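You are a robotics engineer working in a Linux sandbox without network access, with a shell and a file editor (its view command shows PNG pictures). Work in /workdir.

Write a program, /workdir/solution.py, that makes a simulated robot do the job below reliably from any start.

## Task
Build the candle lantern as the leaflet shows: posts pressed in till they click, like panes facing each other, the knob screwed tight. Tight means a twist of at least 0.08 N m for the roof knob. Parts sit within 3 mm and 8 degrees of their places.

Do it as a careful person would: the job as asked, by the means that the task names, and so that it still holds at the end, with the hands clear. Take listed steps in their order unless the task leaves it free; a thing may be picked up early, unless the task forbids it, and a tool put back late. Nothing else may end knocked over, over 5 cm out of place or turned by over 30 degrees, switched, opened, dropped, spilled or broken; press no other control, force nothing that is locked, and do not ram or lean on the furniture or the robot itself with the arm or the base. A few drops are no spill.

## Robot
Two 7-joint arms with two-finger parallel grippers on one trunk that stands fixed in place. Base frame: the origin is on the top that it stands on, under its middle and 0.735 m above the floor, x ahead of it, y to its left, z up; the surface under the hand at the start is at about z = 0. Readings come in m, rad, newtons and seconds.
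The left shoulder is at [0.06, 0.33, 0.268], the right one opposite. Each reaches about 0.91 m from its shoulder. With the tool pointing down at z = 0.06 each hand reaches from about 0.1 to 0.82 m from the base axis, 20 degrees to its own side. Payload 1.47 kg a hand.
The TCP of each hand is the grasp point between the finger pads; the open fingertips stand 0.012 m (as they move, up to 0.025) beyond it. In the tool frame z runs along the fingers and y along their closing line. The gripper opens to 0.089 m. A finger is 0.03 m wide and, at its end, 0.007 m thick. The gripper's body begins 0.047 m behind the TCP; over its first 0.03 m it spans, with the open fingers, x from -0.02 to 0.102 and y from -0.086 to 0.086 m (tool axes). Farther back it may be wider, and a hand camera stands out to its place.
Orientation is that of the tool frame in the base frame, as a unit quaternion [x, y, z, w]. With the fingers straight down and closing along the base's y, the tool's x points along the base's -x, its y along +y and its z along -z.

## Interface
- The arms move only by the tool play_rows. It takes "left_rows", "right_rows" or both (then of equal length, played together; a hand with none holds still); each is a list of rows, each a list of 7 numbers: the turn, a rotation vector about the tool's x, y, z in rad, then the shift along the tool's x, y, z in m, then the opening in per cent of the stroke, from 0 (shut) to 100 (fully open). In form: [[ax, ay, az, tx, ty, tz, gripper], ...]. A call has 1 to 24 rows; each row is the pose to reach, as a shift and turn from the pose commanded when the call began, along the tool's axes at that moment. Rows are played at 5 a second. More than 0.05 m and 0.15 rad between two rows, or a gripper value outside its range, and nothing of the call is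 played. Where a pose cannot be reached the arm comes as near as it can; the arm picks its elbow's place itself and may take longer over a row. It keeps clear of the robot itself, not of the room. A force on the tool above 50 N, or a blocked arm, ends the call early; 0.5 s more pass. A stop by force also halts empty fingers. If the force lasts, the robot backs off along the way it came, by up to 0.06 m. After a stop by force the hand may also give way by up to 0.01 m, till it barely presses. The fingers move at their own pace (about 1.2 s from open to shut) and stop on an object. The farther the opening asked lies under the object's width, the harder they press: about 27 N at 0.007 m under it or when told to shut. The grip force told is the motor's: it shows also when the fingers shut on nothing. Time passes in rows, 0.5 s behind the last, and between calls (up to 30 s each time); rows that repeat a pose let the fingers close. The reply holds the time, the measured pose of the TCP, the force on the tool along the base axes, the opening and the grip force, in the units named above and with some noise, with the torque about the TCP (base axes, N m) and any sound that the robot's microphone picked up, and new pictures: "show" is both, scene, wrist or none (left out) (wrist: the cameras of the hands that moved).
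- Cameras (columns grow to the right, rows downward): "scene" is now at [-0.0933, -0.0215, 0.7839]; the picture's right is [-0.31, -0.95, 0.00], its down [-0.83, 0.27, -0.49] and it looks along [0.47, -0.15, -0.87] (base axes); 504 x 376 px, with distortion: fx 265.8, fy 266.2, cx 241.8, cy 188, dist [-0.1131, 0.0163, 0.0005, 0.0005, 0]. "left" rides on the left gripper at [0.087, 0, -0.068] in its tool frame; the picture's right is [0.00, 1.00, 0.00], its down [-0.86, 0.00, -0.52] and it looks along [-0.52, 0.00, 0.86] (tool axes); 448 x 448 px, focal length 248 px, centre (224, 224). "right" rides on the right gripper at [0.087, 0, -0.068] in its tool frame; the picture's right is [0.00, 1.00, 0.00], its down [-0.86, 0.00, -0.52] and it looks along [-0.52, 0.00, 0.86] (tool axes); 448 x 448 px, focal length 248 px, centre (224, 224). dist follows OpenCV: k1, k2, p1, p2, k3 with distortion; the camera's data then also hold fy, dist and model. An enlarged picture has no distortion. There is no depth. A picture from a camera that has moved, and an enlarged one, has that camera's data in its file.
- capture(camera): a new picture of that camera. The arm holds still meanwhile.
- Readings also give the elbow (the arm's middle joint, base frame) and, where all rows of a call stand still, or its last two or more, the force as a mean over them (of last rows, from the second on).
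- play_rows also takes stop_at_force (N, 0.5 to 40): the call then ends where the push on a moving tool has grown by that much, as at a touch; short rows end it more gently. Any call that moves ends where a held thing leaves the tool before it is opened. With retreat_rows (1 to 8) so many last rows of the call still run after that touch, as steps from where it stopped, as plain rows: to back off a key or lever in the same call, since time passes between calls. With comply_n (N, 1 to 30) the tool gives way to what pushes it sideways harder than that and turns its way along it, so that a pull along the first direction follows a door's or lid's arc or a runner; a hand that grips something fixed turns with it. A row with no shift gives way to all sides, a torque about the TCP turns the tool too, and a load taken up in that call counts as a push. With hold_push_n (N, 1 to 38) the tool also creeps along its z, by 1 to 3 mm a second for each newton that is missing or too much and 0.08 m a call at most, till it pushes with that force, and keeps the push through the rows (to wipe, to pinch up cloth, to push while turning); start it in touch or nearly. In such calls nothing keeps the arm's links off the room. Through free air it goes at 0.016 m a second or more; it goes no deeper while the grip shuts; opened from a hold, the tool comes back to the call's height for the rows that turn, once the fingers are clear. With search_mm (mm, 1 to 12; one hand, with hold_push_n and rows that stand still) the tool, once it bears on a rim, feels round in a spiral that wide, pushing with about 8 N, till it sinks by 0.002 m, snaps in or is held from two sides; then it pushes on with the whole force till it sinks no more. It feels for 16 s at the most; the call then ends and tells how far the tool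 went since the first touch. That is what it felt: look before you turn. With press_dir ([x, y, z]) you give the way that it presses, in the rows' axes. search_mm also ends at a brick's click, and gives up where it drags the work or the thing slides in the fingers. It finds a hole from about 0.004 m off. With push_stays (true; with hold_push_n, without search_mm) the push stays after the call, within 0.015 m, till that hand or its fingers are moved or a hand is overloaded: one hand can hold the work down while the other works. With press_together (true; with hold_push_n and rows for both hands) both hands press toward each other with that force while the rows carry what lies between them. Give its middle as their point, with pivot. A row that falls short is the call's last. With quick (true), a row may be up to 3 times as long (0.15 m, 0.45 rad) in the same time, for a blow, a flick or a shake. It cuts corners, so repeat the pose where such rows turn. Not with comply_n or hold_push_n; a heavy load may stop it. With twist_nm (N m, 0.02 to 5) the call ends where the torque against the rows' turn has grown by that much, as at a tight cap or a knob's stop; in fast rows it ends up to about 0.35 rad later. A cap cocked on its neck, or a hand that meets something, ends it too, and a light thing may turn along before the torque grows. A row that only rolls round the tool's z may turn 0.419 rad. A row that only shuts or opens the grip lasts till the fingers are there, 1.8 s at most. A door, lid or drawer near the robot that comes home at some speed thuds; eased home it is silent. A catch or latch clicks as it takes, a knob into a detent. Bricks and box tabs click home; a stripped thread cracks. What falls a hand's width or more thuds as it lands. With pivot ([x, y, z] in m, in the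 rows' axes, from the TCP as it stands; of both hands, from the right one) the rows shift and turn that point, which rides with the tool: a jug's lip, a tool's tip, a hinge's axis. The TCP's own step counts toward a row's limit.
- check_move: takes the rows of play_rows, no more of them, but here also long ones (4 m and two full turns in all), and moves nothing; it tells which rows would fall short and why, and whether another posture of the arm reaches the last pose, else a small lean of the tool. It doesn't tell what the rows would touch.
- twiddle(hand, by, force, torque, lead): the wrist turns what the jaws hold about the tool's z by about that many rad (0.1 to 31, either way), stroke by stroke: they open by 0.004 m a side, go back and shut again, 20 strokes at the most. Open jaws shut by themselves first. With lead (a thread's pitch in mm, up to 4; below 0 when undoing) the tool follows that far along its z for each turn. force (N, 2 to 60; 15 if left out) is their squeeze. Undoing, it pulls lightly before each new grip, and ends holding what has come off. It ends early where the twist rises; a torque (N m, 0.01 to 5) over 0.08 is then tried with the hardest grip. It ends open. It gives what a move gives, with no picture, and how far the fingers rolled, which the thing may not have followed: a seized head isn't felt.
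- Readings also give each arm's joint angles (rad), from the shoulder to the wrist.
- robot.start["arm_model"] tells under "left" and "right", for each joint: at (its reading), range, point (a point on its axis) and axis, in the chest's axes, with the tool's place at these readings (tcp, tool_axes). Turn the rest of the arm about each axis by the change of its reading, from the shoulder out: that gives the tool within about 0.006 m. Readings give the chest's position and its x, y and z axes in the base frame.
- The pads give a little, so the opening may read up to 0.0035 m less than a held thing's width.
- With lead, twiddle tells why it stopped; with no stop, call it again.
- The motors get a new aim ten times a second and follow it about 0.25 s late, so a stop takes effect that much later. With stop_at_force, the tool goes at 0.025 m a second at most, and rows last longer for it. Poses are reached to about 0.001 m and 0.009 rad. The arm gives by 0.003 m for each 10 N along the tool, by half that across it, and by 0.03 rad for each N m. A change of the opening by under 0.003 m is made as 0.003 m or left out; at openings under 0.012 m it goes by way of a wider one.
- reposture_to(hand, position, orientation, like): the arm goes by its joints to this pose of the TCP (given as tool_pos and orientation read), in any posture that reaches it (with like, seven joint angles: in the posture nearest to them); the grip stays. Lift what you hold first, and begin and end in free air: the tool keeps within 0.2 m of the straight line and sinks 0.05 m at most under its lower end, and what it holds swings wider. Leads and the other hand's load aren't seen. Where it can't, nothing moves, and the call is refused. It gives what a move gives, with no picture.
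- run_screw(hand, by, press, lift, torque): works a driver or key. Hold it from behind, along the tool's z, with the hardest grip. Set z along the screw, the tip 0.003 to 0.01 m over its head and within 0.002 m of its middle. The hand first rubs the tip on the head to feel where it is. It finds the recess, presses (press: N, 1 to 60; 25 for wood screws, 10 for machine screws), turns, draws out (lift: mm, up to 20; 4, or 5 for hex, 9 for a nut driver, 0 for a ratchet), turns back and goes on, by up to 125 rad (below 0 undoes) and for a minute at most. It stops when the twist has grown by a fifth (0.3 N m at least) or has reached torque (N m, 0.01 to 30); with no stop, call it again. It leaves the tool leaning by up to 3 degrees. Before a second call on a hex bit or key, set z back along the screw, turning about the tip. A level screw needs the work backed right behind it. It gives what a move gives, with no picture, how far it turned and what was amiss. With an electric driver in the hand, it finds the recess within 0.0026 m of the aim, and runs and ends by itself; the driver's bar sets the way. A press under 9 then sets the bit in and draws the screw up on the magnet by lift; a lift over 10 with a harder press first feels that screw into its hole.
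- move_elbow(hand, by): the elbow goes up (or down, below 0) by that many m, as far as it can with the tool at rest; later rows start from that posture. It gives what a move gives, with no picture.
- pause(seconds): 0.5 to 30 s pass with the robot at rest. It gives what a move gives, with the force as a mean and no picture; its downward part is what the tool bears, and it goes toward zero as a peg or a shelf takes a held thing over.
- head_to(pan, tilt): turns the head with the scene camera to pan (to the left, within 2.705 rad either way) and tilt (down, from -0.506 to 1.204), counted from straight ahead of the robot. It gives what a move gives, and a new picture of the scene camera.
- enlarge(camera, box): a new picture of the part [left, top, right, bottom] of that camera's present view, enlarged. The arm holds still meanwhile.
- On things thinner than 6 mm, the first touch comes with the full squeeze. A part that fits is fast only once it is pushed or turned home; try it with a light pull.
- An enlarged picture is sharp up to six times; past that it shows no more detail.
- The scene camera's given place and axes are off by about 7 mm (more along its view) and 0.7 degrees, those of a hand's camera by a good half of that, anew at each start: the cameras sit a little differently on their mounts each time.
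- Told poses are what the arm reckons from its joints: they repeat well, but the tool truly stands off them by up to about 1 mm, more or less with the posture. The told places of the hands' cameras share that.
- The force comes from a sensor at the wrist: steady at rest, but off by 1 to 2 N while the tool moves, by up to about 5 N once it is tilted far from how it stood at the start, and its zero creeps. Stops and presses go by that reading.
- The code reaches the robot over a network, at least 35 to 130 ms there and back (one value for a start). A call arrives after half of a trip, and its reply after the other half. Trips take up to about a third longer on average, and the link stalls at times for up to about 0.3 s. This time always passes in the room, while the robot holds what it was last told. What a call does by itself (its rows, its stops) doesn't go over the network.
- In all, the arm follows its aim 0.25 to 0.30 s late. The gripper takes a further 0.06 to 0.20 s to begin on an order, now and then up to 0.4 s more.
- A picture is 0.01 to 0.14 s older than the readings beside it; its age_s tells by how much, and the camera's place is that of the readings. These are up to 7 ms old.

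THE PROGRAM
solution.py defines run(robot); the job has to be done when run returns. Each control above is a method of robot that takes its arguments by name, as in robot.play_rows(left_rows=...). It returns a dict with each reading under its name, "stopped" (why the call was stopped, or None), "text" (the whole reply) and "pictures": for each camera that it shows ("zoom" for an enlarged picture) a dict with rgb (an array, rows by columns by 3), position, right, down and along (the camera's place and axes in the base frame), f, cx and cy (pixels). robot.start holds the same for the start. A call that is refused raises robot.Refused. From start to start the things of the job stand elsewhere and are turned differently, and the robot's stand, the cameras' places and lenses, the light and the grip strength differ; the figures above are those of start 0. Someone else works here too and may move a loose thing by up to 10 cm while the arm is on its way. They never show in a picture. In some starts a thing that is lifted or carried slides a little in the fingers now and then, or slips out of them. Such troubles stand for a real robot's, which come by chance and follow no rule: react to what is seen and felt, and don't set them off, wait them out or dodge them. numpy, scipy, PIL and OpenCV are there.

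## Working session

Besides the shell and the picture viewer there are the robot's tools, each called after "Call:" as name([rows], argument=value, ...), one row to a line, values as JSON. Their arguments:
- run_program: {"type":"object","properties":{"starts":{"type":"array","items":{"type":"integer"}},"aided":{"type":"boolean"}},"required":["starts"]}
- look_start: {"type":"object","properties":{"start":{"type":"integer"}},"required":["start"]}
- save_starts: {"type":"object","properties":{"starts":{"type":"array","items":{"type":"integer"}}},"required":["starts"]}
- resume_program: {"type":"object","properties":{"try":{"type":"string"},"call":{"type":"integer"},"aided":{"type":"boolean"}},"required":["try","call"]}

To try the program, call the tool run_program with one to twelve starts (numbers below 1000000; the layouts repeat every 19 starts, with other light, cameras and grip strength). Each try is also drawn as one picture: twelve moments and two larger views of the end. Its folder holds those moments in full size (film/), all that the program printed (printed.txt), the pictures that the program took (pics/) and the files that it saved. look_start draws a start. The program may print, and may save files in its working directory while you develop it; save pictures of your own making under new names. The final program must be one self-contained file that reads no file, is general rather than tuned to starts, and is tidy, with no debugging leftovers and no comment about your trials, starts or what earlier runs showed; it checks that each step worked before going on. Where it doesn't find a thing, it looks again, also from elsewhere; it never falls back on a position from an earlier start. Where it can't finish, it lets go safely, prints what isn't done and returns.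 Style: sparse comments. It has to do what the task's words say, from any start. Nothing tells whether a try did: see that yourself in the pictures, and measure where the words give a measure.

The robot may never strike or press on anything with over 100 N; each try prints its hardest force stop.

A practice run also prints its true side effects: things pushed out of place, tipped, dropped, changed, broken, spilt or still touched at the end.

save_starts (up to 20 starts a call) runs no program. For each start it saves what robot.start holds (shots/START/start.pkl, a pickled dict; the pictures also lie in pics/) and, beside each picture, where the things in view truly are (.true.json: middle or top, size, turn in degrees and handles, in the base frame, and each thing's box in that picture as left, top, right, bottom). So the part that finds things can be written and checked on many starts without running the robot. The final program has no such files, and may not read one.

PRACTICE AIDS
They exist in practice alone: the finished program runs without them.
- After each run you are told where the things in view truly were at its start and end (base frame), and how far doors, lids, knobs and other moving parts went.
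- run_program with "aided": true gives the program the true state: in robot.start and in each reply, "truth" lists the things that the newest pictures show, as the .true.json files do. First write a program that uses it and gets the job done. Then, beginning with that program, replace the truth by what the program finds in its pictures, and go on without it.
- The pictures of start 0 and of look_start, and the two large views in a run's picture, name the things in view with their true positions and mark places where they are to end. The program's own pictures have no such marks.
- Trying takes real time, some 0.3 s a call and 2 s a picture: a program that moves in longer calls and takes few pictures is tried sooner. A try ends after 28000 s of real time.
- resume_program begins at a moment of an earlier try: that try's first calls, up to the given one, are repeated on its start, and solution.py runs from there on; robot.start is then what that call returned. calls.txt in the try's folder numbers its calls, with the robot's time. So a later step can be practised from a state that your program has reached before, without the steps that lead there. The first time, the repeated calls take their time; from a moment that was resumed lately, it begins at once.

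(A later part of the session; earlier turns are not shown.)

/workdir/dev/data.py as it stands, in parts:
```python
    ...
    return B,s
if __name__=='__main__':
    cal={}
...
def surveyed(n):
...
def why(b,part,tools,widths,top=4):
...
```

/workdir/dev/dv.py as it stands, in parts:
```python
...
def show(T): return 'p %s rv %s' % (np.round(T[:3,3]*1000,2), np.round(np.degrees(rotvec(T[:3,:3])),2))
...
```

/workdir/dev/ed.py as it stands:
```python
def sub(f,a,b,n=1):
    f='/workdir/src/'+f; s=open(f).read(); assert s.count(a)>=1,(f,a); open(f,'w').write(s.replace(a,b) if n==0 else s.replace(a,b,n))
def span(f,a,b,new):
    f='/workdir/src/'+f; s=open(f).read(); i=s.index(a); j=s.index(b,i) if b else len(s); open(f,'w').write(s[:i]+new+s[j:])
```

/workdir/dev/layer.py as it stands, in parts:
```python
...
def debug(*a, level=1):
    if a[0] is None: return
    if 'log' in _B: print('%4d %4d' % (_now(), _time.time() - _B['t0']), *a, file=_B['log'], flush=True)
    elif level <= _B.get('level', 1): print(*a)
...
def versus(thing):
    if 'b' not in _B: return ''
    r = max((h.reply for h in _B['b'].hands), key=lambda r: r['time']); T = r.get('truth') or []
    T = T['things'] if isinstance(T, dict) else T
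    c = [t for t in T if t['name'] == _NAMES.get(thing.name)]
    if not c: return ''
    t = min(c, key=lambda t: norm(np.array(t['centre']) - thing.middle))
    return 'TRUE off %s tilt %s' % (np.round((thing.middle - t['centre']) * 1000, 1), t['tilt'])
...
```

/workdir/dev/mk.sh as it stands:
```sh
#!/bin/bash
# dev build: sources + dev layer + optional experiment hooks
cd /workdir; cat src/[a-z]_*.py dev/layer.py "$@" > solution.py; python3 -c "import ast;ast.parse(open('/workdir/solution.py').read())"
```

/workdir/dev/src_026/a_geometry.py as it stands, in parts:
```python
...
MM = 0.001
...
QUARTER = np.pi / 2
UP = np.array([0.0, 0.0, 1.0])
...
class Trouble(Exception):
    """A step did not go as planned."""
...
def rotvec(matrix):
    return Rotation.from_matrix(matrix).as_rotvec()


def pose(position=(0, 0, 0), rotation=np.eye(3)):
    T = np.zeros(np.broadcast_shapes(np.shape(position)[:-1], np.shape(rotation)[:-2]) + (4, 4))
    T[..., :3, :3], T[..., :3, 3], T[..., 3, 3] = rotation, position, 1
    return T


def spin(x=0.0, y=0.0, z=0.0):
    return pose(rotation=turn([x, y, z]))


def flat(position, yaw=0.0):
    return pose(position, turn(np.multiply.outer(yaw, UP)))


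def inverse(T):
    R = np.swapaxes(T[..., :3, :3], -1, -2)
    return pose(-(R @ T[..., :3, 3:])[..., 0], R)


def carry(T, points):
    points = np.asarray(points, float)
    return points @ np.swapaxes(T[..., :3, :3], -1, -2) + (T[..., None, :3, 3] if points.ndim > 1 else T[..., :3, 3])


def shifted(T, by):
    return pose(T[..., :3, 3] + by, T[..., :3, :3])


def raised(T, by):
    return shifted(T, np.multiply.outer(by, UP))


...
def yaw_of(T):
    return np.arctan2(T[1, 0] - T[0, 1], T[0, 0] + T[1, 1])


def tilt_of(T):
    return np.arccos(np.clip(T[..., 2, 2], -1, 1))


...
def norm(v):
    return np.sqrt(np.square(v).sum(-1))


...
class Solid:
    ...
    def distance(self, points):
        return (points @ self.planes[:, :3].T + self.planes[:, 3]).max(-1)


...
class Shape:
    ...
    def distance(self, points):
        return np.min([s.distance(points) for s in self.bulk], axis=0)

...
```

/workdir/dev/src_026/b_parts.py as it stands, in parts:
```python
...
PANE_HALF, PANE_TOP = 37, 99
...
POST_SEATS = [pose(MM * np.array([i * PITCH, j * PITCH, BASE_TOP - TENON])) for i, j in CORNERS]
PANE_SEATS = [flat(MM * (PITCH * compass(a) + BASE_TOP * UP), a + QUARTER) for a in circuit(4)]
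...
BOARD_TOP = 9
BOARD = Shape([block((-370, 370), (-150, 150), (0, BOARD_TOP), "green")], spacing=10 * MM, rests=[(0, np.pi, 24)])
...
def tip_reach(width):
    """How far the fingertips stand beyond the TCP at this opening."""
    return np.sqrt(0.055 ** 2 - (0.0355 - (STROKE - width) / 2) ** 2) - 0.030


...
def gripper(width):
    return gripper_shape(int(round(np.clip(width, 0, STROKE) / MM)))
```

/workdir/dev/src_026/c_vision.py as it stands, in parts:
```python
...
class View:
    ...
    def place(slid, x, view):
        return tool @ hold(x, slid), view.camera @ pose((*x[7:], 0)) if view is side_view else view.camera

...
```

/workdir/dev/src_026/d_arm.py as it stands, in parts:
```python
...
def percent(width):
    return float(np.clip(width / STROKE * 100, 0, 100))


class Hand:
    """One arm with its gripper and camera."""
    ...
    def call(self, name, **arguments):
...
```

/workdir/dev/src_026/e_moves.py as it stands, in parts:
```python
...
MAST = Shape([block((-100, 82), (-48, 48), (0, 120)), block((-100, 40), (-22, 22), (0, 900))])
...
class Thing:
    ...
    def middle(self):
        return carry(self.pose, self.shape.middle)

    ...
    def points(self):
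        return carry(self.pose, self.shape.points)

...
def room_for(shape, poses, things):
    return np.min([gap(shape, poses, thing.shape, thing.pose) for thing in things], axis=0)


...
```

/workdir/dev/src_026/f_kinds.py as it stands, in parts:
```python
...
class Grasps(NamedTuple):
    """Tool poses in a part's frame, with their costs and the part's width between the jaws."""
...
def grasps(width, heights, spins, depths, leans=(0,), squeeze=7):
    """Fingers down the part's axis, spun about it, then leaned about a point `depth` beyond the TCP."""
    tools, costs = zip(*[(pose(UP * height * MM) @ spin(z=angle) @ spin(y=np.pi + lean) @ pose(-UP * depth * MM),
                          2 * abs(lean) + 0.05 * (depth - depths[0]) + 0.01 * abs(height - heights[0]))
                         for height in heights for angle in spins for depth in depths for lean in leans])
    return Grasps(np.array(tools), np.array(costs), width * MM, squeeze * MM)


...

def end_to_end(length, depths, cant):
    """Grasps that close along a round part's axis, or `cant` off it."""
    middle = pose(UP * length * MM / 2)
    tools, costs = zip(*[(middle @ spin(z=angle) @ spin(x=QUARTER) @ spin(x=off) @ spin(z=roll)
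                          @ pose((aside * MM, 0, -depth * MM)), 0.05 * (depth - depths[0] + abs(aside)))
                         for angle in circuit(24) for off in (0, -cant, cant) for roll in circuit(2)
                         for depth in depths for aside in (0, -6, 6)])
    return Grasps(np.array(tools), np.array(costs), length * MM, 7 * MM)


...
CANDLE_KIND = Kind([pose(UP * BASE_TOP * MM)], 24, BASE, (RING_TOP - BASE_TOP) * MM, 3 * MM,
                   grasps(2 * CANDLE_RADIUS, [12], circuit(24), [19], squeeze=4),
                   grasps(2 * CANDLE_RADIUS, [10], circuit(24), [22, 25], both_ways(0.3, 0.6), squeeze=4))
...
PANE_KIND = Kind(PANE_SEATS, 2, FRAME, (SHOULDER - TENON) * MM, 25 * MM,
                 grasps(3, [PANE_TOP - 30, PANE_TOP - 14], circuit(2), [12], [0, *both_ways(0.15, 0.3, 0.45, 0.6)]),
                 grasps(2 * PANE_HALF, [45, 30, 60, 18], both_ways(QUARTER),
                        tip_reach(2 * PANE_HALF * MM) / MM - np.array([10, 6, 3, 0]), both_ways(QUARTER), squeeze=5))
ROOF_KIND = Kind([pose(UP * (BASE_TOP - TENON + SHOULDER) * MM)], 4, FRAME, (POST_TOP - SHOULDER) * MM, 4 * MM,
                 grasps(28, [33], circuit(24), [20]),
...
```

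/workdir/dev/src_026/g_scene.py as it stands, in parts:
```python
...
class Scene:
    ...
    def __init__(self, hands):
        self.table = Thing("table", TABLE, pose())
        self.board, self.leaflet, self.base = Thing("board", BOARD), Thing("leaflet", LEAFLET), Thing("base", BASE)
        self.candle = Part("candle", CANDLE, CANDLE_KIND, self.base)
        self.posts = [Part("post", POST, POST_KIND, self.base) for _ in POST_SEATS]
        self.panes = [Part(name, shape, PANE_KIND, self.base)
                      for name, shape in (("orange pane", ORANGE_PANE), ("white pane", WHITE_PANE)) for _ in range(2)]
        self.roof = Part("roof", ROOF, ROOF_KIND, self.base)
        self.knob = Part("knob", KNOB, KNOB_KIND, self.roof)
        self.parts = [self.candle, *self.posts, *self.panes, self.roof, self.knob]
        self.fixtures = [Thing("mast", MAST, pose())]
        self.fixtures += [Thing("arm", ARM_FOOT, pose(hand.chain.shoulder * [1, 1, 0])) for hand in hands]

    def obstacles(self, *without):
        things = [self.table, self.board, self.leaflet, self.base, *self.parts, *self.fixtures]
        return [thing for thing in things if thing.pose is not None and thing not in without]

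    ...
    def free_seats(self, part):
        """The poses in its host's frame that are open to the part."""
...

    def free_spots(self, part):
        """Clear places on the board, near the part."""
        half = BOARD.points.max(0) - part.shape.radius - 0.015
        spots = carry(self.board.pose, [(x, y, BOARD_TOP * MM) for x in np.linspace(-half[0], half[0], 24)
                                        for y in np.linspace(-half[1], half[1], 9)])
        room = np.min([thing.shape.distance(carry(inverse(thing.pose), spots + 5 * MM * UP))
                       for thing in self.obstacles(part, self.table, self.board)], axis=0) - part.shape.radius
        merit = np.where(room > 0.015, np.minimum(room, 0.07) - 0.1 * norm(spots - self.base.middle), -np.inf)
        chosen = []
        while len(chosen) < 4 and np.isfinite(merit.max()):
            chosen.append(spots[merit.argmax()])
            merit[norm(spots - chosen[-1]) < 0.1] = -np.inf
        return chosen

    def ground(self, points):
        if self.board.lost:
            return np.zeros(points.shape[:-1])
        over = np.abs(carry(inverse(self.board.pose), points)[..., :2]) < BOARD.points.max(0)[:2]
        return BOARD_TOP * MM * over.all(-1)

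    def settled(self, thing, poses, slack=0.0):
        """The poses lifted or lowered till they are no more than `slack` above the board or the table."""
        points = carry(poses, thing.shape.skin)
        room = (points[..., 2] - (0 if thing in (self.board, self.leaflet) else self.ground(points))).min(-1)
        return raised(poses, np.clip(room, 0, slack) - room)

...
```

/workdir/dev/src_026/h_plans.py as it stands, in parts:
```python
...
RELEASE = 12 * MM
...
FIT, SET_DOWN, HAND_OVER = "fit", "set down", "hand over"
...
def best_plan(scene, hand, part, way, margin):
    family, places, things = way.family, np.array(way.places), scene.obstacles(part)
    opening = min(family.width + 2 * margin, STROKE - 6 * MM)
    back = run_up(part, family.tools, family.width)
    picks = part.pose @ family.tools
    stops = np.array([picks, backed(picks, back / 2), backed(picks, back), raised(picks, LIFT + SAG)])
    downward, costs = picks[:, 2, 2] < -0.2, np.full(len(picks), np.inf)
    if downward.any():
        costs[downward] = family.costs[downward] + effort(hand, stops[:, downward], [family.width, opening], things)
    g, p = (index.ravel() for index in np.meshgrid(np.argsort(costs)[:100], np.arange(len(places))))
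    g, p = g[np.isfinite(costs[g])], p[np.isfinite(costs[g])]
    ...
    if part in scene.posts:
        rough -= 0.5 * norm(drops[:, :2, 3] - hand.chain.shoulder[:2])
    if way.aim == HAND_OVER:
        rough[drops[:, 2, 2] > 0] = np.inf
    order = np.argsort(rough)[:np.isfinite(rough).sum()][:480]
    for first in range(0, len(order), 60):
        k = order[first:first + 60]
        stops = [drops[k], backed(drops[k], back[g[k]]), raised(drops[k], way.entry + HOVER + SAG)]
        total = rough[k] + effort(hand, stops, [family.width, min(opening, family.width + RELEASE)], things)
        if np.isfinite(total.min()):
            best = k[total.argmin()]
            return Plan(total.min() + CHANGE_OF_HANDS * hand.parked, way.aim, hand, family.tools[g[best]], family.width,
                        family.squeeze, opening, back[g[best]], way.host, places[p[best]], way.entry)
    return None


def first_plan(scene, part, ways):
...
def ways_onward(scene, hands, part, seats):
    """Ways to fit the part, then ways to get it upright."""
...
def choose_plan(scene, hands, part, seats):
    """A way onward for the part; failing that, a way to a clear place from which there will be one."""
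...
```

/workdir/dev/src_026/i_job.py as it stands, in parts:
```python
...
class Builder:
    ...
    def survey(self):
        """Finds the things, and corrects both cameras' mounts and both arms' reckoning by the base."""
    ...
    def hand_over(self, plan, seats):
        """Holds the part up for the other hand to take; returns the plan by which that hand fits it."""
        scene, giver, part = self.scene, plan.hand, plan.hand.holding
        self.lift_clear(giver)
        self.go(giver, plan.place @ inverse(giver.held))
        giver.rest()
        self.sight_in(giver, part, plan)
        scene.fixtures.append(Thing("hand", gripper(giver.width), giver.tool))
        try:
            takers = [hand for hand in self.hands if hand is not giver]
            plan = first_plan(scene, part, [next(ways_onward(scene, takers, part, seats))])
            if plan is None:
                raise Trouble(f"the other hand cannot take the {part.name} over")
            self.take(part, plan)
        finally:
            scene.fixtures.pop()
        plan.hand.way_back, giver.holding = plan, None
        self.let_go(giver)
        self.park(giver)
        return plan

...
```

```bash
cd /workdir/dev && cat > t40.py <<'E'
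from data import *
def stage(n=13, panes=1, first=3):
    b=surveyed(n); sc=b.scene; b.unseen=[]
    def put(p,seat): p.seat=seat; p.fastened=True; p.pose=p.host.pose@seat
    put(sc.candle,CANDLE_KIND.seats[0])
    for p,s in zip(sc.posts,POST_SEATS): put(p,s)
    for p,k in zip(sc.panes[:panes],(first,first+2,first+1)): put(p,PANE_SEATS[k%4])
    return b
def lying(sc,part,x,y,yaw,face=1):
    A=flat((0,0,0),yaw)@spin(x=face*QUARTER); return sc.settled(part,shifted(A,np.array([x,y,0])-carry(A,part.shape.middle)))
if __name__=='__main__':
    b=stage(); sc=b.scene; part=sc.panes[1]
    sc.leaflet.pose=flat((0.815,0.272,0),yaw_of(sc.leaflet.pose))
    part.pose=lying(sc,part,0.61,0.15,0,-1); print(show(part.pose),part.pose[:3,2])
    seats=sc.free_seats(part); plan=choose_plan(sc,b.hands,part,seats)
    print(plan.aim,plan.hand.side,show(plan.grasp),show(plan.place))
    part.pose=plan.place; sc.fixtures.append(Thing('hand',gripper(plan.width),plan.place@plan.grasp))
    print('second',first_plan(sc,part,[next(ways_onward(sc,[b.hands[1]],part,seats))]))
    print('picks'); why(b,part,part.pose@PANE_KIND.upright.tools,[0.003,0.023])
    drops=(sc.base.pose@seats[:,None]@PANE_KIND.upright.tools[None]).reshape(-1,4,4)
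    print('drops'); why(b,part,drops,[0.003,0.015])
    print('above'); why(b,part,raised(drops,0.14),[0.003,0.015])
    sc.fixtures.pop()
    p=first_plan(sc,part,[next(ways_onward(sc,[b.hands[1]],part,seats))]); print('without the giver',p and p.cost)
E
python3 t40.py
```

```text
p [610.  100.5  10.5] rv [-90.   0.   0.] [0. 1. 0.]
hand over left p [ -0.   -17.25  60.  ] rv [-69.28  69.28  69.28] p [420.  40. 250.] rv [  0.   -68.88 166.3 ]
second None
picks
left reachable 20 of 36 best room [22.7 22.7 22.7 22.7] strain [0.18 0.78 0.78 0.18] tool z [ 0.    0.71 -0.71] x [-1.  0.  0.]
right reachable 20 of 36 best room [22.7 22.7 19.4 19.4] strain [0. 0. 0. 0.] tool z [-0.    0.71 -0.71] x [ 1.  0. -0.]
drops
left reachable 72 of 72 best room [-31.1 -31.1 -31.1 -31.1] strain [0.01 0.01 0.01 0.01] tool z [ 0.56  0.   -0.83] x [-0.83 -0.   -0.56]
      post [ 1.8  1.8 -5.8 -5.8]
      hand [-31.1 -31.1 -31.1 -31.1]
right reachable 72 of 72 best room [1.8 1.8 1.8 1.8] strain [0.37 0.37 0.   0.  ] tool z [-0.56 -0.   -0.83] x [-0.83 -0.    0.56]
      post [1.8 1.8 1.8 1.8]
      white pane [40.  40.   3.9  3.9]
above
left reachable 72 of 72 best room [-11.1 -11.1 -11.1 -11.1] strain [0.01 0.01 0.21 0.21] tool z [-0.56 -0.   -0.83] x [ 0.83  0.   -0.56]
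      hand [-11.1 -11.1 -11.1 -11.1]
right reachable 72 of 72 best room [ -7.1  -7.1 -11.1 -11.1] strain [0.19 0.19 0.12 0.12] tool z [-0.56 -0.   -0.83] x [-0.83 -0.    0.56]
      hand [ -7.1  -7.1 -11.1 -11.1]
without the giver 0.49855519142642224
```

```bash
cd /workdir/dev && python3 - <<'E'
from ed import *
sub('g_scene.py','''        self.fixtures = [Thing("mast", MAST, pose())]
''','''        self.giver = Thing("hand that offers a pane", gripper(2 * PANE_HALF * MM))
        self.fixtures = [self.giver, Thing("mast", MAST, pose())]
''')
sub('h_plans.py','''    family, places, things = way.family, np.array(way.places), scene.obstacles(part)
''','''    family, places = way.family, np.array(way.places)
    things, staying = scene.obstacles(part), scene.obstacles(part, scene.giver)
''')
sub('h_plans.py','min(opening, family.width + RELEASE)], things)','min(opening, family.width + RELEASE)], staying)')
sub('i_job.py','''        scene.fixtures.append(Thing("hand", gripper(giver.width), giver.tool))
''','''        scene.giver.pose, scene.giver.lost = giver.tool, False
''')
sub('i_job.py','''            scene.fixtures.pop()
''','''            scene.giver.pose = None
''')
E
cat mock.py | cut -c1-220; cat > t41.py <<'E'
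from t40 import *
b=stage(); sc=b.scene; part=sc.panes[1]
sc.leaflet.pose=flat((0.815,0.272,0),yaw_of(sc.leaflet.pose))
for face in (1,-1):
    part.pose=lying(sc,part,0.609,0.12,0.03,face); print(show(part.pose),part.pose[:3,2])
    T=part.pose@PANE_KIND.fallen.tools; T=T[T[:,2,2]<0]
    why(b,part,T,[0.074,0.082],top=6)
E
python3 t41.py
```

```text
"""kinematic stand-in for the robot, to catch slips before a real try"""
import pickle, numpy as np, sys, os
sys.path.insert(0,'/workdir')
import solution as S
from scipy.spatial.transform import Rotation
class Mock:
    class Refused(Exception): pass
    def __init__(s, n):
        s.start=pickle.load(open(f'/workdir/shots/{n}/start.pkl','rb')); s.start['truth']=[]
        s.r=dict(s.start); s.h={k:S.Hand(s,k) for k in ('left','right')}; s.n=0
    def set(s,side,T,w=None):
        s.r=dict(s.r); s.r[side+'_tool_pos']=T[:3,3]; s.r[side+'_orientation']=Rotation.from_matrix(T[:3,:3]).as_quat()
        q=s.h[side].chain.solve(T[None])[0][0]; q0=np.array(s.r[side+'_joint angles']); q[6]=q0[6]+S.wrap(q[6]-q0[6]); s.r[side+'_joint angles']=q
        if w is not None: s.r[side+'_width']=w
        s.h[side].reply=s.r
    def play_rows(s,**k):
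        side='left' if 'left_rows' in k else 'right'; rows=np.array(k[side+'_rows']); T0=s.h[side].tool; s.n+=1
        d=np.diff(np.r_[np.zeros((1,7)),rows],axis=0); assert len(rows)<=24 and S.norm(d[:,:3]).max()<0.15 and S.norm(d[:,3:6]).max()<0.05,d
        for r in rows[::4].tolist()+[rows[-1]]: s.set(side,T0@S.pose(r[3:6],S.turn(r[:3])),r[6]/100*S.STROKE)
        s.r['time']+=0.2*len(rows)+.5; return s.r
    def reposture_to(s,hand,position,orientation,like):
        s.set(hand,S.pose(position,Rotation.from_quat(orientation).as_matrix())); return s.r
    def capture(s,camera): return dict(s.r,pictures={camera:s.start['pictures'][camera]})
    def enlarge(s,camera,box): return dict(s.r,pictures={'zoom':s.start['pictures'][camera]})
if __name__=='__main__':
    os.makedirs('/tmp/mock',exist_ok=True); os.chdir('/tmp/mock'); S.run(Mock(int(sys.argv[1])))
p [607.52 169.48  10.5 ] rv [89.99  1.35  1.35] [ 0.03   -0.9996  0.    ]
left reachable 32 of 32 best room [ 0.   0.  -0.  -0.  -0.5 -1.5] strain [0. 0. 0. 0. 0. 0.] tool z [-0. -0. -1.] x [ 0.03 -1.    0.  ]
      table [10.5  4.5  0.5  7.5 10.5  7.5]
      board [ 5.   5.   4.8  5.   1.5 -1.5]
      leaflet [ 5.5  5.4  5.4  5.4 -0.5 -1.2]
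      white pane [ 0.   0.  -0.  -0.   9.6  9.6]
right reachable 16 of 32 best room [-0.5 -1.5 -1.9 -1.9 -4.1 -4.1] strain [0.21 0.21 0.21 0.21 0.21 0.21] tool z [ 0. -0. -1.] x [-0.03  1.   -0.  ]
      table [10.5  7.5 10.5  7.5  0.5  0.5]
      board [ 1.5 -1.5  1.5 -1.5 -4.1 -4.1]
      leaflet [-0.5 -1.2 40.  39.2 38.2 -4. ]
      white pane [ 9.6  9.6 -1.9 -1.9 -1.9  9.6]
p [610.48  70.52  10.5 ] rv [-89.99  -1.35   1.35] [-0.03    0.9996  0.    ]
left reachable 32 of 32 best room [ 1.5  1.5  0.8 -1.5 -1.5 -1.5] strain [0. 0. 0. 0. 0. 0.] tool z [ 0.  0. -1.] x [ 0.03 -1.   -0.  ]
      board [ 1.5  1.5  1.5 -1.5 -1.5 -1.5]
      white pane [17.5  6.6  0.8 15.2  0.8  6.6]
right reachable 32 of 32 best room [ 1.5  1.5  0.8 -1.5 -1.5 -1.5] strain [0.01 0.09 0.09 0.01 0.09 0.09] tool z [ 0.  0. -1.] x [ 0.03 -1.   -0.  ]
      board [ 1.5  1.5  1.5 -1.5 -1.5 -1.5]
      white pane [17.5  6.6  0.8 15.2  0.8  6.6]
```

```bash
cd /workdir && for f in runs/*/log.txt; do grep -a -B1 "slipped out" $f | sed -e 's/  */ /g' | cut -c1-60 | tr '\n' '|' | sed "s#^#$(dirname $f | cut -c6-) #"; grep -aq "slipped out" $f && echo; done; cd dev; cat > t42.py <<'E'
import sys
from t40 import *
rng=np.random.default_rng(int(sys.argv[1])); res={}
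def full(b,part):
    sc=b.scene; seats=sc.free_seats(part); story=[]
    for _ in range(3):
        plan=choose_plan(sc,b.hands,part,seats); story.append(plan.aim)
        part.pose=plan.host.pose@plan.place
        if plan.aim==FIT: return story
        if plan.aim==HAND_OVER:
            sc.giver.pose=plan.place@plan.grasp
            p=first_plan(sc,part,[next(ways_onward(sc,[h for h in b.hands if h is not plan.hand],part,seats))]); sc.giver.pose=None
            return story+['fit' if p else 'NO TAKER']
    return story+['LOOP']
t=time.time()
for i in range(int(sys.argv[2])):
    k=rng.integers(4); b=stage(int(rng.choice([0,1,7,8,11,13,15,17,18])),k,int(rng.choice([1,3,1,3,0,2]))); sc=b.scene; part=sc.panes[k]; home=part.middle.copy()
    while True:
        c=home+(sc.base.middle-home)*rng.random()**2+rng.normal(size=3)*0.07
        part.pose=lying(sc,part,c[0],c[1],rng.random()*6.28)
        if room_for(part.shape,part.pose[None],sc.obstacles(part,sc.table,sc.board))[0]>0: break
    where=(part.middle.round(3),part.pose[:2,2].round(2))
    try: s=' > '.join(full(b,part))
    except Trouble as e: s='NONE'
    res.setdefault(s,[]).append(where)
print({k:len(v) for k,v in res.items()},round(time.time()-t))
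for k,v in res.items():
    if 'NO' in k or 'LOOP' in k: print(k,[tuple(map(float,w[0][:2])) for w in v][:14])
E
(python3 t42.py 1 50 > /tmp/a.txt & python3 t42.py 2 50 > /tmp/b.txt; wait); cat /tmp/a.txt /tmp/b.txt
```

```text
016_start22  580 956 gripped 0.0028 24.6 [ 0.2 -0.9 -0.8 0.14 0.06 0. ]| 582 960 TROUBLE the white pane slipped out|
016_start30  587 948 gripped 0.0029 24.6 [ 0.1 -0.6 -0.2 -0.07 -0.05 -0.| 589 952 TROUBLE the white pane slipped out|--| 661 1021 gripped 0.0029 25.2 [ 0. -0.1 0.4 0.08 -0.02 -0.02| 662 1024 TROUBLE the white pane slipped out|
016_start31  197 382 gripped 0.018 28.3 [-0.1 0. 0.2 0.07 -0.02 0. ]| 201 389 TROUBLE the post slipped out|
016_start32  382 668 gripped 0.018 16.2 [-0.1 -0.2 -0.2 0.03 0.01 -0.01]| 387 675 TROUBLE the post slipped out|
017_start46  837 1761 gripped 0.0273 17.0 [-0.5 0.5 0. -0.04 0.02 -0.02]| 839 1764 TROUBLE the knob slipped out|
017_start57 1027 2272 BLOCKED 19.1 [ 0.3 -0.5 5.8 -0.03 0.06 0.02] [ 0.0|1028 2273 TROUBLE the white pane slipped out|
020_start40  268 428 gripped 0.018 27.9 [-0.1 0.4 0. -0.06 0. 0.01]| 272 435 TROUBLE the post slipped out|
020_start48  774 1059 gripped 0.0276 16.2 [-0.5 -0.3 0. -0.05 -0.19 -0.0| 775 1062 TROUBLE the roof slipped out|
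021_start60  331 556 gripped 0.018 22.5 [ 0.1 0. -0.1 0.02 0.03 0. ]| 335 562 TROUBLE the post slipped out|
{'hand over > fit': 38, 'NONE': 12} 21
NONE [(0.805, -0.03), (0.861, -0.153), (0.69, -0.027), (0.651, 0.113), (0.622, -0.027), (0.607, -0.144), (0.618, 0.09), (0.866, -0.037), (0.61, 0.102), (0.814, -0.166), (0.79, -0.025), (0.827, -0.115)]
{'hand over > fit': 29, 'NONE': 21} 18
NONE [(0.68, -0.011), (0.599, -0.142), (0.738, -0.037), (0.702, -0.017), (0.83, 0.048), (0.819, -0.067), (0.826, 0.004), (0.751, -0.033), (0.839, 0.003), (0.617, 0.088), (0.868, 0.032), (0.828, 0.009), (0.844, -0.142), (0.876, 0.039)]
```

```bash
cd /workdir/dev && python3 - <<'E'
from ed import *
sub('f_kinds.py','''def end_to_end(''','''def by_the_edges(heights, leans):
    """Grasps across a lying pane, with the fingertips from well beyond it to just level with it."""
    reach = tip_reach(2 * PANE_HALF * MM) / MM
    tools, costs = zip(*[(pose(UP * height * MM) @ spin(z=face) @ spin(y=np.pi + way + lean)
                          @ pose(MM * np.array([np.sign(lean) * -10, 0, beyond - reach])),
                          0.05 * (10 - beyond) + 0.01 * abs(height - heights[0]) + 2 * abs(lean))
                         for height in heights for face in both_ways(QUARTER) for way in both_ways(QUARTER)
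                         for lean in leans for beyond in (10, 6, 3, -5 * abs(np.tan(lean)))])
    return Grasps(np.array(tools), np.array(costs), 2 * PANE_HALF * MM, 5 * MM)


def end_to_end(''')
sub('f_kinds.py','''                 grasps(2 * PANE_HALF, [45, 30, 60, 18], both_ways(QUARTER),
                        tip_reach(2 * PANE_HALF * MM) / MM - np.array([10, 6, 3, 0]), both_ways(QUARTER), squeeze=5))
''','''                 by_the_edges([45, 30, 60, 18], [0]),
                 spare=(by_the_edges([70, 80, 90, 9], [0]), by_the_edges([50, 35, 65, 20, 80], both_ways(0.25, 0.5))))
''')
E
python3 - <<'E'
from t40 import *
g=PANE_KIND.spare[1]; T=g.tools
low=[]
for t in T:
    P=carry(t,gripper(0.074).solids[1].points); s=-np.sign(t[1,2]); low.append((s*P[:,1]).min())
print(np.unique((np.array(low)*1000).round(1)))
E
(python3 t42.py 1 50 > /tmp/a.txt & python3 t42.py 2 50 > /tmp/b.txt; wait); cat /tmp/a.txt /tmp/b.txt
```

```text
[-20.8 -17.3 -15.9 -14.6 -12.   -9.6  -9.1  -4.9]
{'hand over > fit': 38, 'NONE': 12} 21
NONE [(0.805, -0.03), (0.861, -0.153), (0.69, -0.027), (0.651, 0.113), (0.622, -0.027), (0.607, -0.144), (0.618, 0.09), (0.866, -0.037), (0.61, 0.102), (0.814, -0.166), (0.79, -0.025), (0.827, -0.115)]
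{'hand over > fit': 29, 'NONE': 21} 20
NONE [(0.68, -0.011), (0.599, -0.142), (0.738, -0.037), (0.702, -0.017), (0.83, 0.048), (0.819, -0.067), (0.826, 0.004), (0.751, -0.033), (0.839, 0.003), (0.617, 0.088), (0.868, 0.032), (0.828, 0.009), (0.844, -0.142), (0.876, 0.039)]
```

```bash
cd /workdir/dev && python3 - <<'E'
from ed import *
span('f_kinds.py','def by_the_edges','def end_to_end','''def by_the_edges(*heights):
    """Grasps across a lying pane, with the fingertips from well beyond it to just level with it."""
    depths = tip_reach(2 * PANE_HALF * MM) / MM - np.array([10, 6, 3, 0])
    return grasps(2 * PANE_HALF, heights, both_ways(QUARTER), depths, both_ways(QUARTER), squeeze=5)


''')
span('f_kinds.py','                 by_the_edges([45','ROOF_KIND','''                 by_the_edges(45, 30, 60, 18), spare=(by_the_edges(70, 80, 90, 9),))
''')
E
python3 - <<'E'
from t40 import *
b=stage(); sc=b.scene; part=sc.panes[1]
sc.leaflet.pose=flat((0.815,0.272,0),yaw_of(sc.leaflet.pose))
part.pose=lying(sc,part,0.609,0.12,0.03,1)
print('spots',sc.free_spots(part))
T=part.pose@PANE_KIND.spare[0].tools; T=T[T[:,2,2]<0]
why(b,part,T,[0.074,0.082],top=6)
try: p=choose_plan(sc,b.hands,part,sc.free_seats(part)); print(p.aim,show(p.place))
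except Trouble as e: print(e)
E
```

```text
spots []
left reachable 32 of 32 best room [ 1.5  1.5  1.5 -0.2 -0.3 -0.5] strain [0. 0. 0. 0. 0. 0.] tool z [-0. -0. -1.] x [ 0.03 -1.    0.  ]
      board [ 1.5  1.5  1.5  1.5 13.9 13.5]
      leaflet [40.  40.  40.   6.9 -0.3 -0.5]
      white pane [11.8 16.6  7.6 -0.2  8.9  8.9]
right reachable 24 of 32 best room [ 1.5  1.5  1.5 -0.2 -1.5 -1.5] strain [0.   0.02 0.08 0.08 0.   0.02] tool z [-0. -0. -1.] x [ 0.03 -1.    0.  ]
      board [ 1.5  1.5  1.5  1.5 -1.5 -1.5]
      white pane [11.8 16.6  7.6 -0.2 10.5 15.2]
no hand can get at the orange pane
```

```bash
cd /workdir/dev && python3 - <<'E'
from ed import *
span('g_scene.py','    def free_spots','        chosen = []','''    def free_spots(self, part):
        """Clear places near the base, first of all on the board."""
        spots = np.array([(x, y, 0) for x in np.arange(0.14, 0.8, 0.025) for y in np.arange(-0.3, 0.3, 0.025)])
        spots[:, 2] = self.ground(spots)
        room = np.min([thing.shape.distance(carry(inverse(thing.pose), spots + 5 * MM * UP))
                       for thing in self.obstacles(part, self.table, self.board)], axis=0)
        room = np.minimum(room, np.abs(self.off_board(spots))) - part.shape.radius
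        merit = np.minimum(room, 0.07) - 0.1 * norm(spots - self.base.middle) + 0.1 * (spots[:, 2] > 0)
        merit[room < 0.015] = -np.inf
''')
span('g_scene.py','    def ground(','    def settled','''    def off_board(self, points):
        return (np.abs(carry(inverse(self.board.pose), points)[..., :2]) - BOARD.points.max(0)[:2]).max(-1)

    def ground(self, points):
        return np.zeros(points.shape[:-1]) if self.board.lost else BOARD_TOP * MM * (self.off_board(points) < 0)

''')
E
(python3 t42.py 1 50 > /tmp/a.txt & python3 t42.py 2 50 > /tmp/b.txt; wait); cat /tmp/a.txt /tmp/b.txt
cat > hook_drop.py <<'E'

# ---- practice only: lets carried parts fall, to exercise the recoveries
_P = {'candle': 0.35, 'post': 0.0, 'orange pane': 0.6, 'white pane': 0.6, 'roof': 0.6, 'knob': 0.6}
def _hook(b):
    rng = np.random.default_rng(int(abs(b.hands[0].told_lens[0, 3]) * 1e9 + b.hands[0].f * 1e4 + int(b.hands[0].robot.start['pictures']['left']['rgb'].sum())))
    due, done = {}, set()
    take, play, attempt = b.take, Hand.play, b.attempt
    def take2(part, plan):
        take(part, plan)
        if part not in done and plan.aim == FIT:
            done.add(part)
            if rng.random() < _P[part.name]: due[part] = int(rng.integers(3, 17))
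    def play2(self, poses, **o):
        part = self.holding
        if part in due:
            n = due[part]
            if n < len(poses):
                del due[part]; poses = list(poses) + [poses[-1]] * 3; wide = self.width + 6 * MM
                rows = [[*map(float, rotvec(M[:3, :3])), *map(float, M[:3, 3]), percent(self.opening if k < n else wide)] for k, M in enumerate(inverse(self.tool) @ np.array(poses[:n + 3]))]
                self.holding, self.opening = None, wide
                self.call('play_rows', **{self.side + '_rows': rows})
                part.pose, part.lost = self.tool @ self.held, True
                raise Trouble(f"DROP {part.name} {part.middle.round(2)}")
            due[part] -= len(poses)
        return play(self, poses, **o)
    def build():
        b.survey()
        for part in b.scene.parts:
            debug('PART', part.name); troubles = 0; last = None; same = 0
            for k in range(8):
                try: b.attempt(part)
                except Trouble as t:
                    debug('TROUBLE', t); troubles += 1; part.lost |= troubles % 3 == 0
                    same = same + 1 if str(t) == last else 0; last = str(t)
                    if same == 2: break
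                if part.seat is not None:
                    part.pose = part.host.pose @ part.seat; break
            if troubles: print(f"{part.name}:{k + 1}{'' if part.seat is not None else ' FAILED'}", end='; ')
            if part.seat is None and part in b.scene.posts + [b.scene.roof]: raise Trouble('gave up')
    locate = b.locate
    def locate2(part):
        try: locate(part)
        finally: debug('  found', part.name, 'lost' if part.lost else '', part.middle.round(3), 'tilt %d' % np.degrees(tilt_of(part.pose)), versus(part))
    b.take, Hand.play, b.build, b.locate = take2, play2, build, locate2
_B['hook'] = _hook
E
cd ..; grep -n "sketch(\|debug(" src/[a-h]_*.py | cut -c1-220
```

```text
{'hand over > fit': 38, 'NONE': 8, 'set down > hand over > fit': 4} 54
NONE [(0.805, -0.03), (0.861, -0.153), (0.69, -0.027), (0.622, -0.027), (0.866, -0.037), (0.814, -0.166), (0.79, -0.025), (0.827, -0.115)]
{'hand over > fit': 29, 'NONE': 18, 'set down > hand over > fit': 3} 52
NONE [(0.68, -0.011), (0.738, -0.037), (0.702, -0.017), (0.83, 0.048), (0.819, -0.067), (0.826, 0.004), (0.751, -0.033), (0.839, 0.003), (0.868, 0.032), (0.828, 0.009), (0.844, -0.142), (0.876, 0.039), (0.838, 0.022), (0.818, 0.038)]
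src/c_vision.py:210:            debug('     hold', np.round((x + slid * np.eye(9)[6]) / ([MM] * 3 + [DEG] * 3 + [MM] * 3), 2), 'support %.2f' % support, level=2)
src/c_vision.py:213:                debug(None, _B.update(hold=(np.round((x + slid * np.eye(9)[6]) / ([MM] * 3 + [DEG] * 3 + [MM] * 3), 2), 'support %.2f %.2f' % (support, merit))))
src/c_vision.py:214:    debug('   in hand', _B.get('part'), *_B['hold'], level=2)
src/c_vision.py:227:    debug('   slant %.2f' % (slant / contrast))
src/g_scene.py:67:        debug('   seat', part.name, begun, 'off %s turned %.1f' % (np.round(off[k] / MM, 1), turned[k] / DEG))
src/g_scene.py:146:            debug('     find', thing.name, show(T), 'gain %.0f ratio %.2f support %.2f' % (gain * 1e6, gain / (seen + 1e-9), support), _B.setdefault('supports', {}).update({T.tobytes(): support}) or ''
src/g_scene.py:156:            debug(None, _B.update(support=_B['supports'][T.tobytes()]))
src/g_scene.py:161:            debug('   found', thing.name, show(thing.pose), 'support %.2f' % _B['support'], versus(thing))
src/g_scene.py:162:        sketch('find_' + thing.name, views, [(shape, best)], others)
src/h_plans.py:89:        debug('   plans', way.aim, margin, [plan and round(float(plan.cost), 2) for plan in plans], level=2)
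```

```bash
cd /workdir && sed -i "s/debug('  found', part.name, 'lost'/debug('  LOC', part.name, 'lost'/" dev/hook_drop.py && dev/mk.sh dev/hook_drop.py && wc -l solution.py
```

```text
1798 solution.py
```

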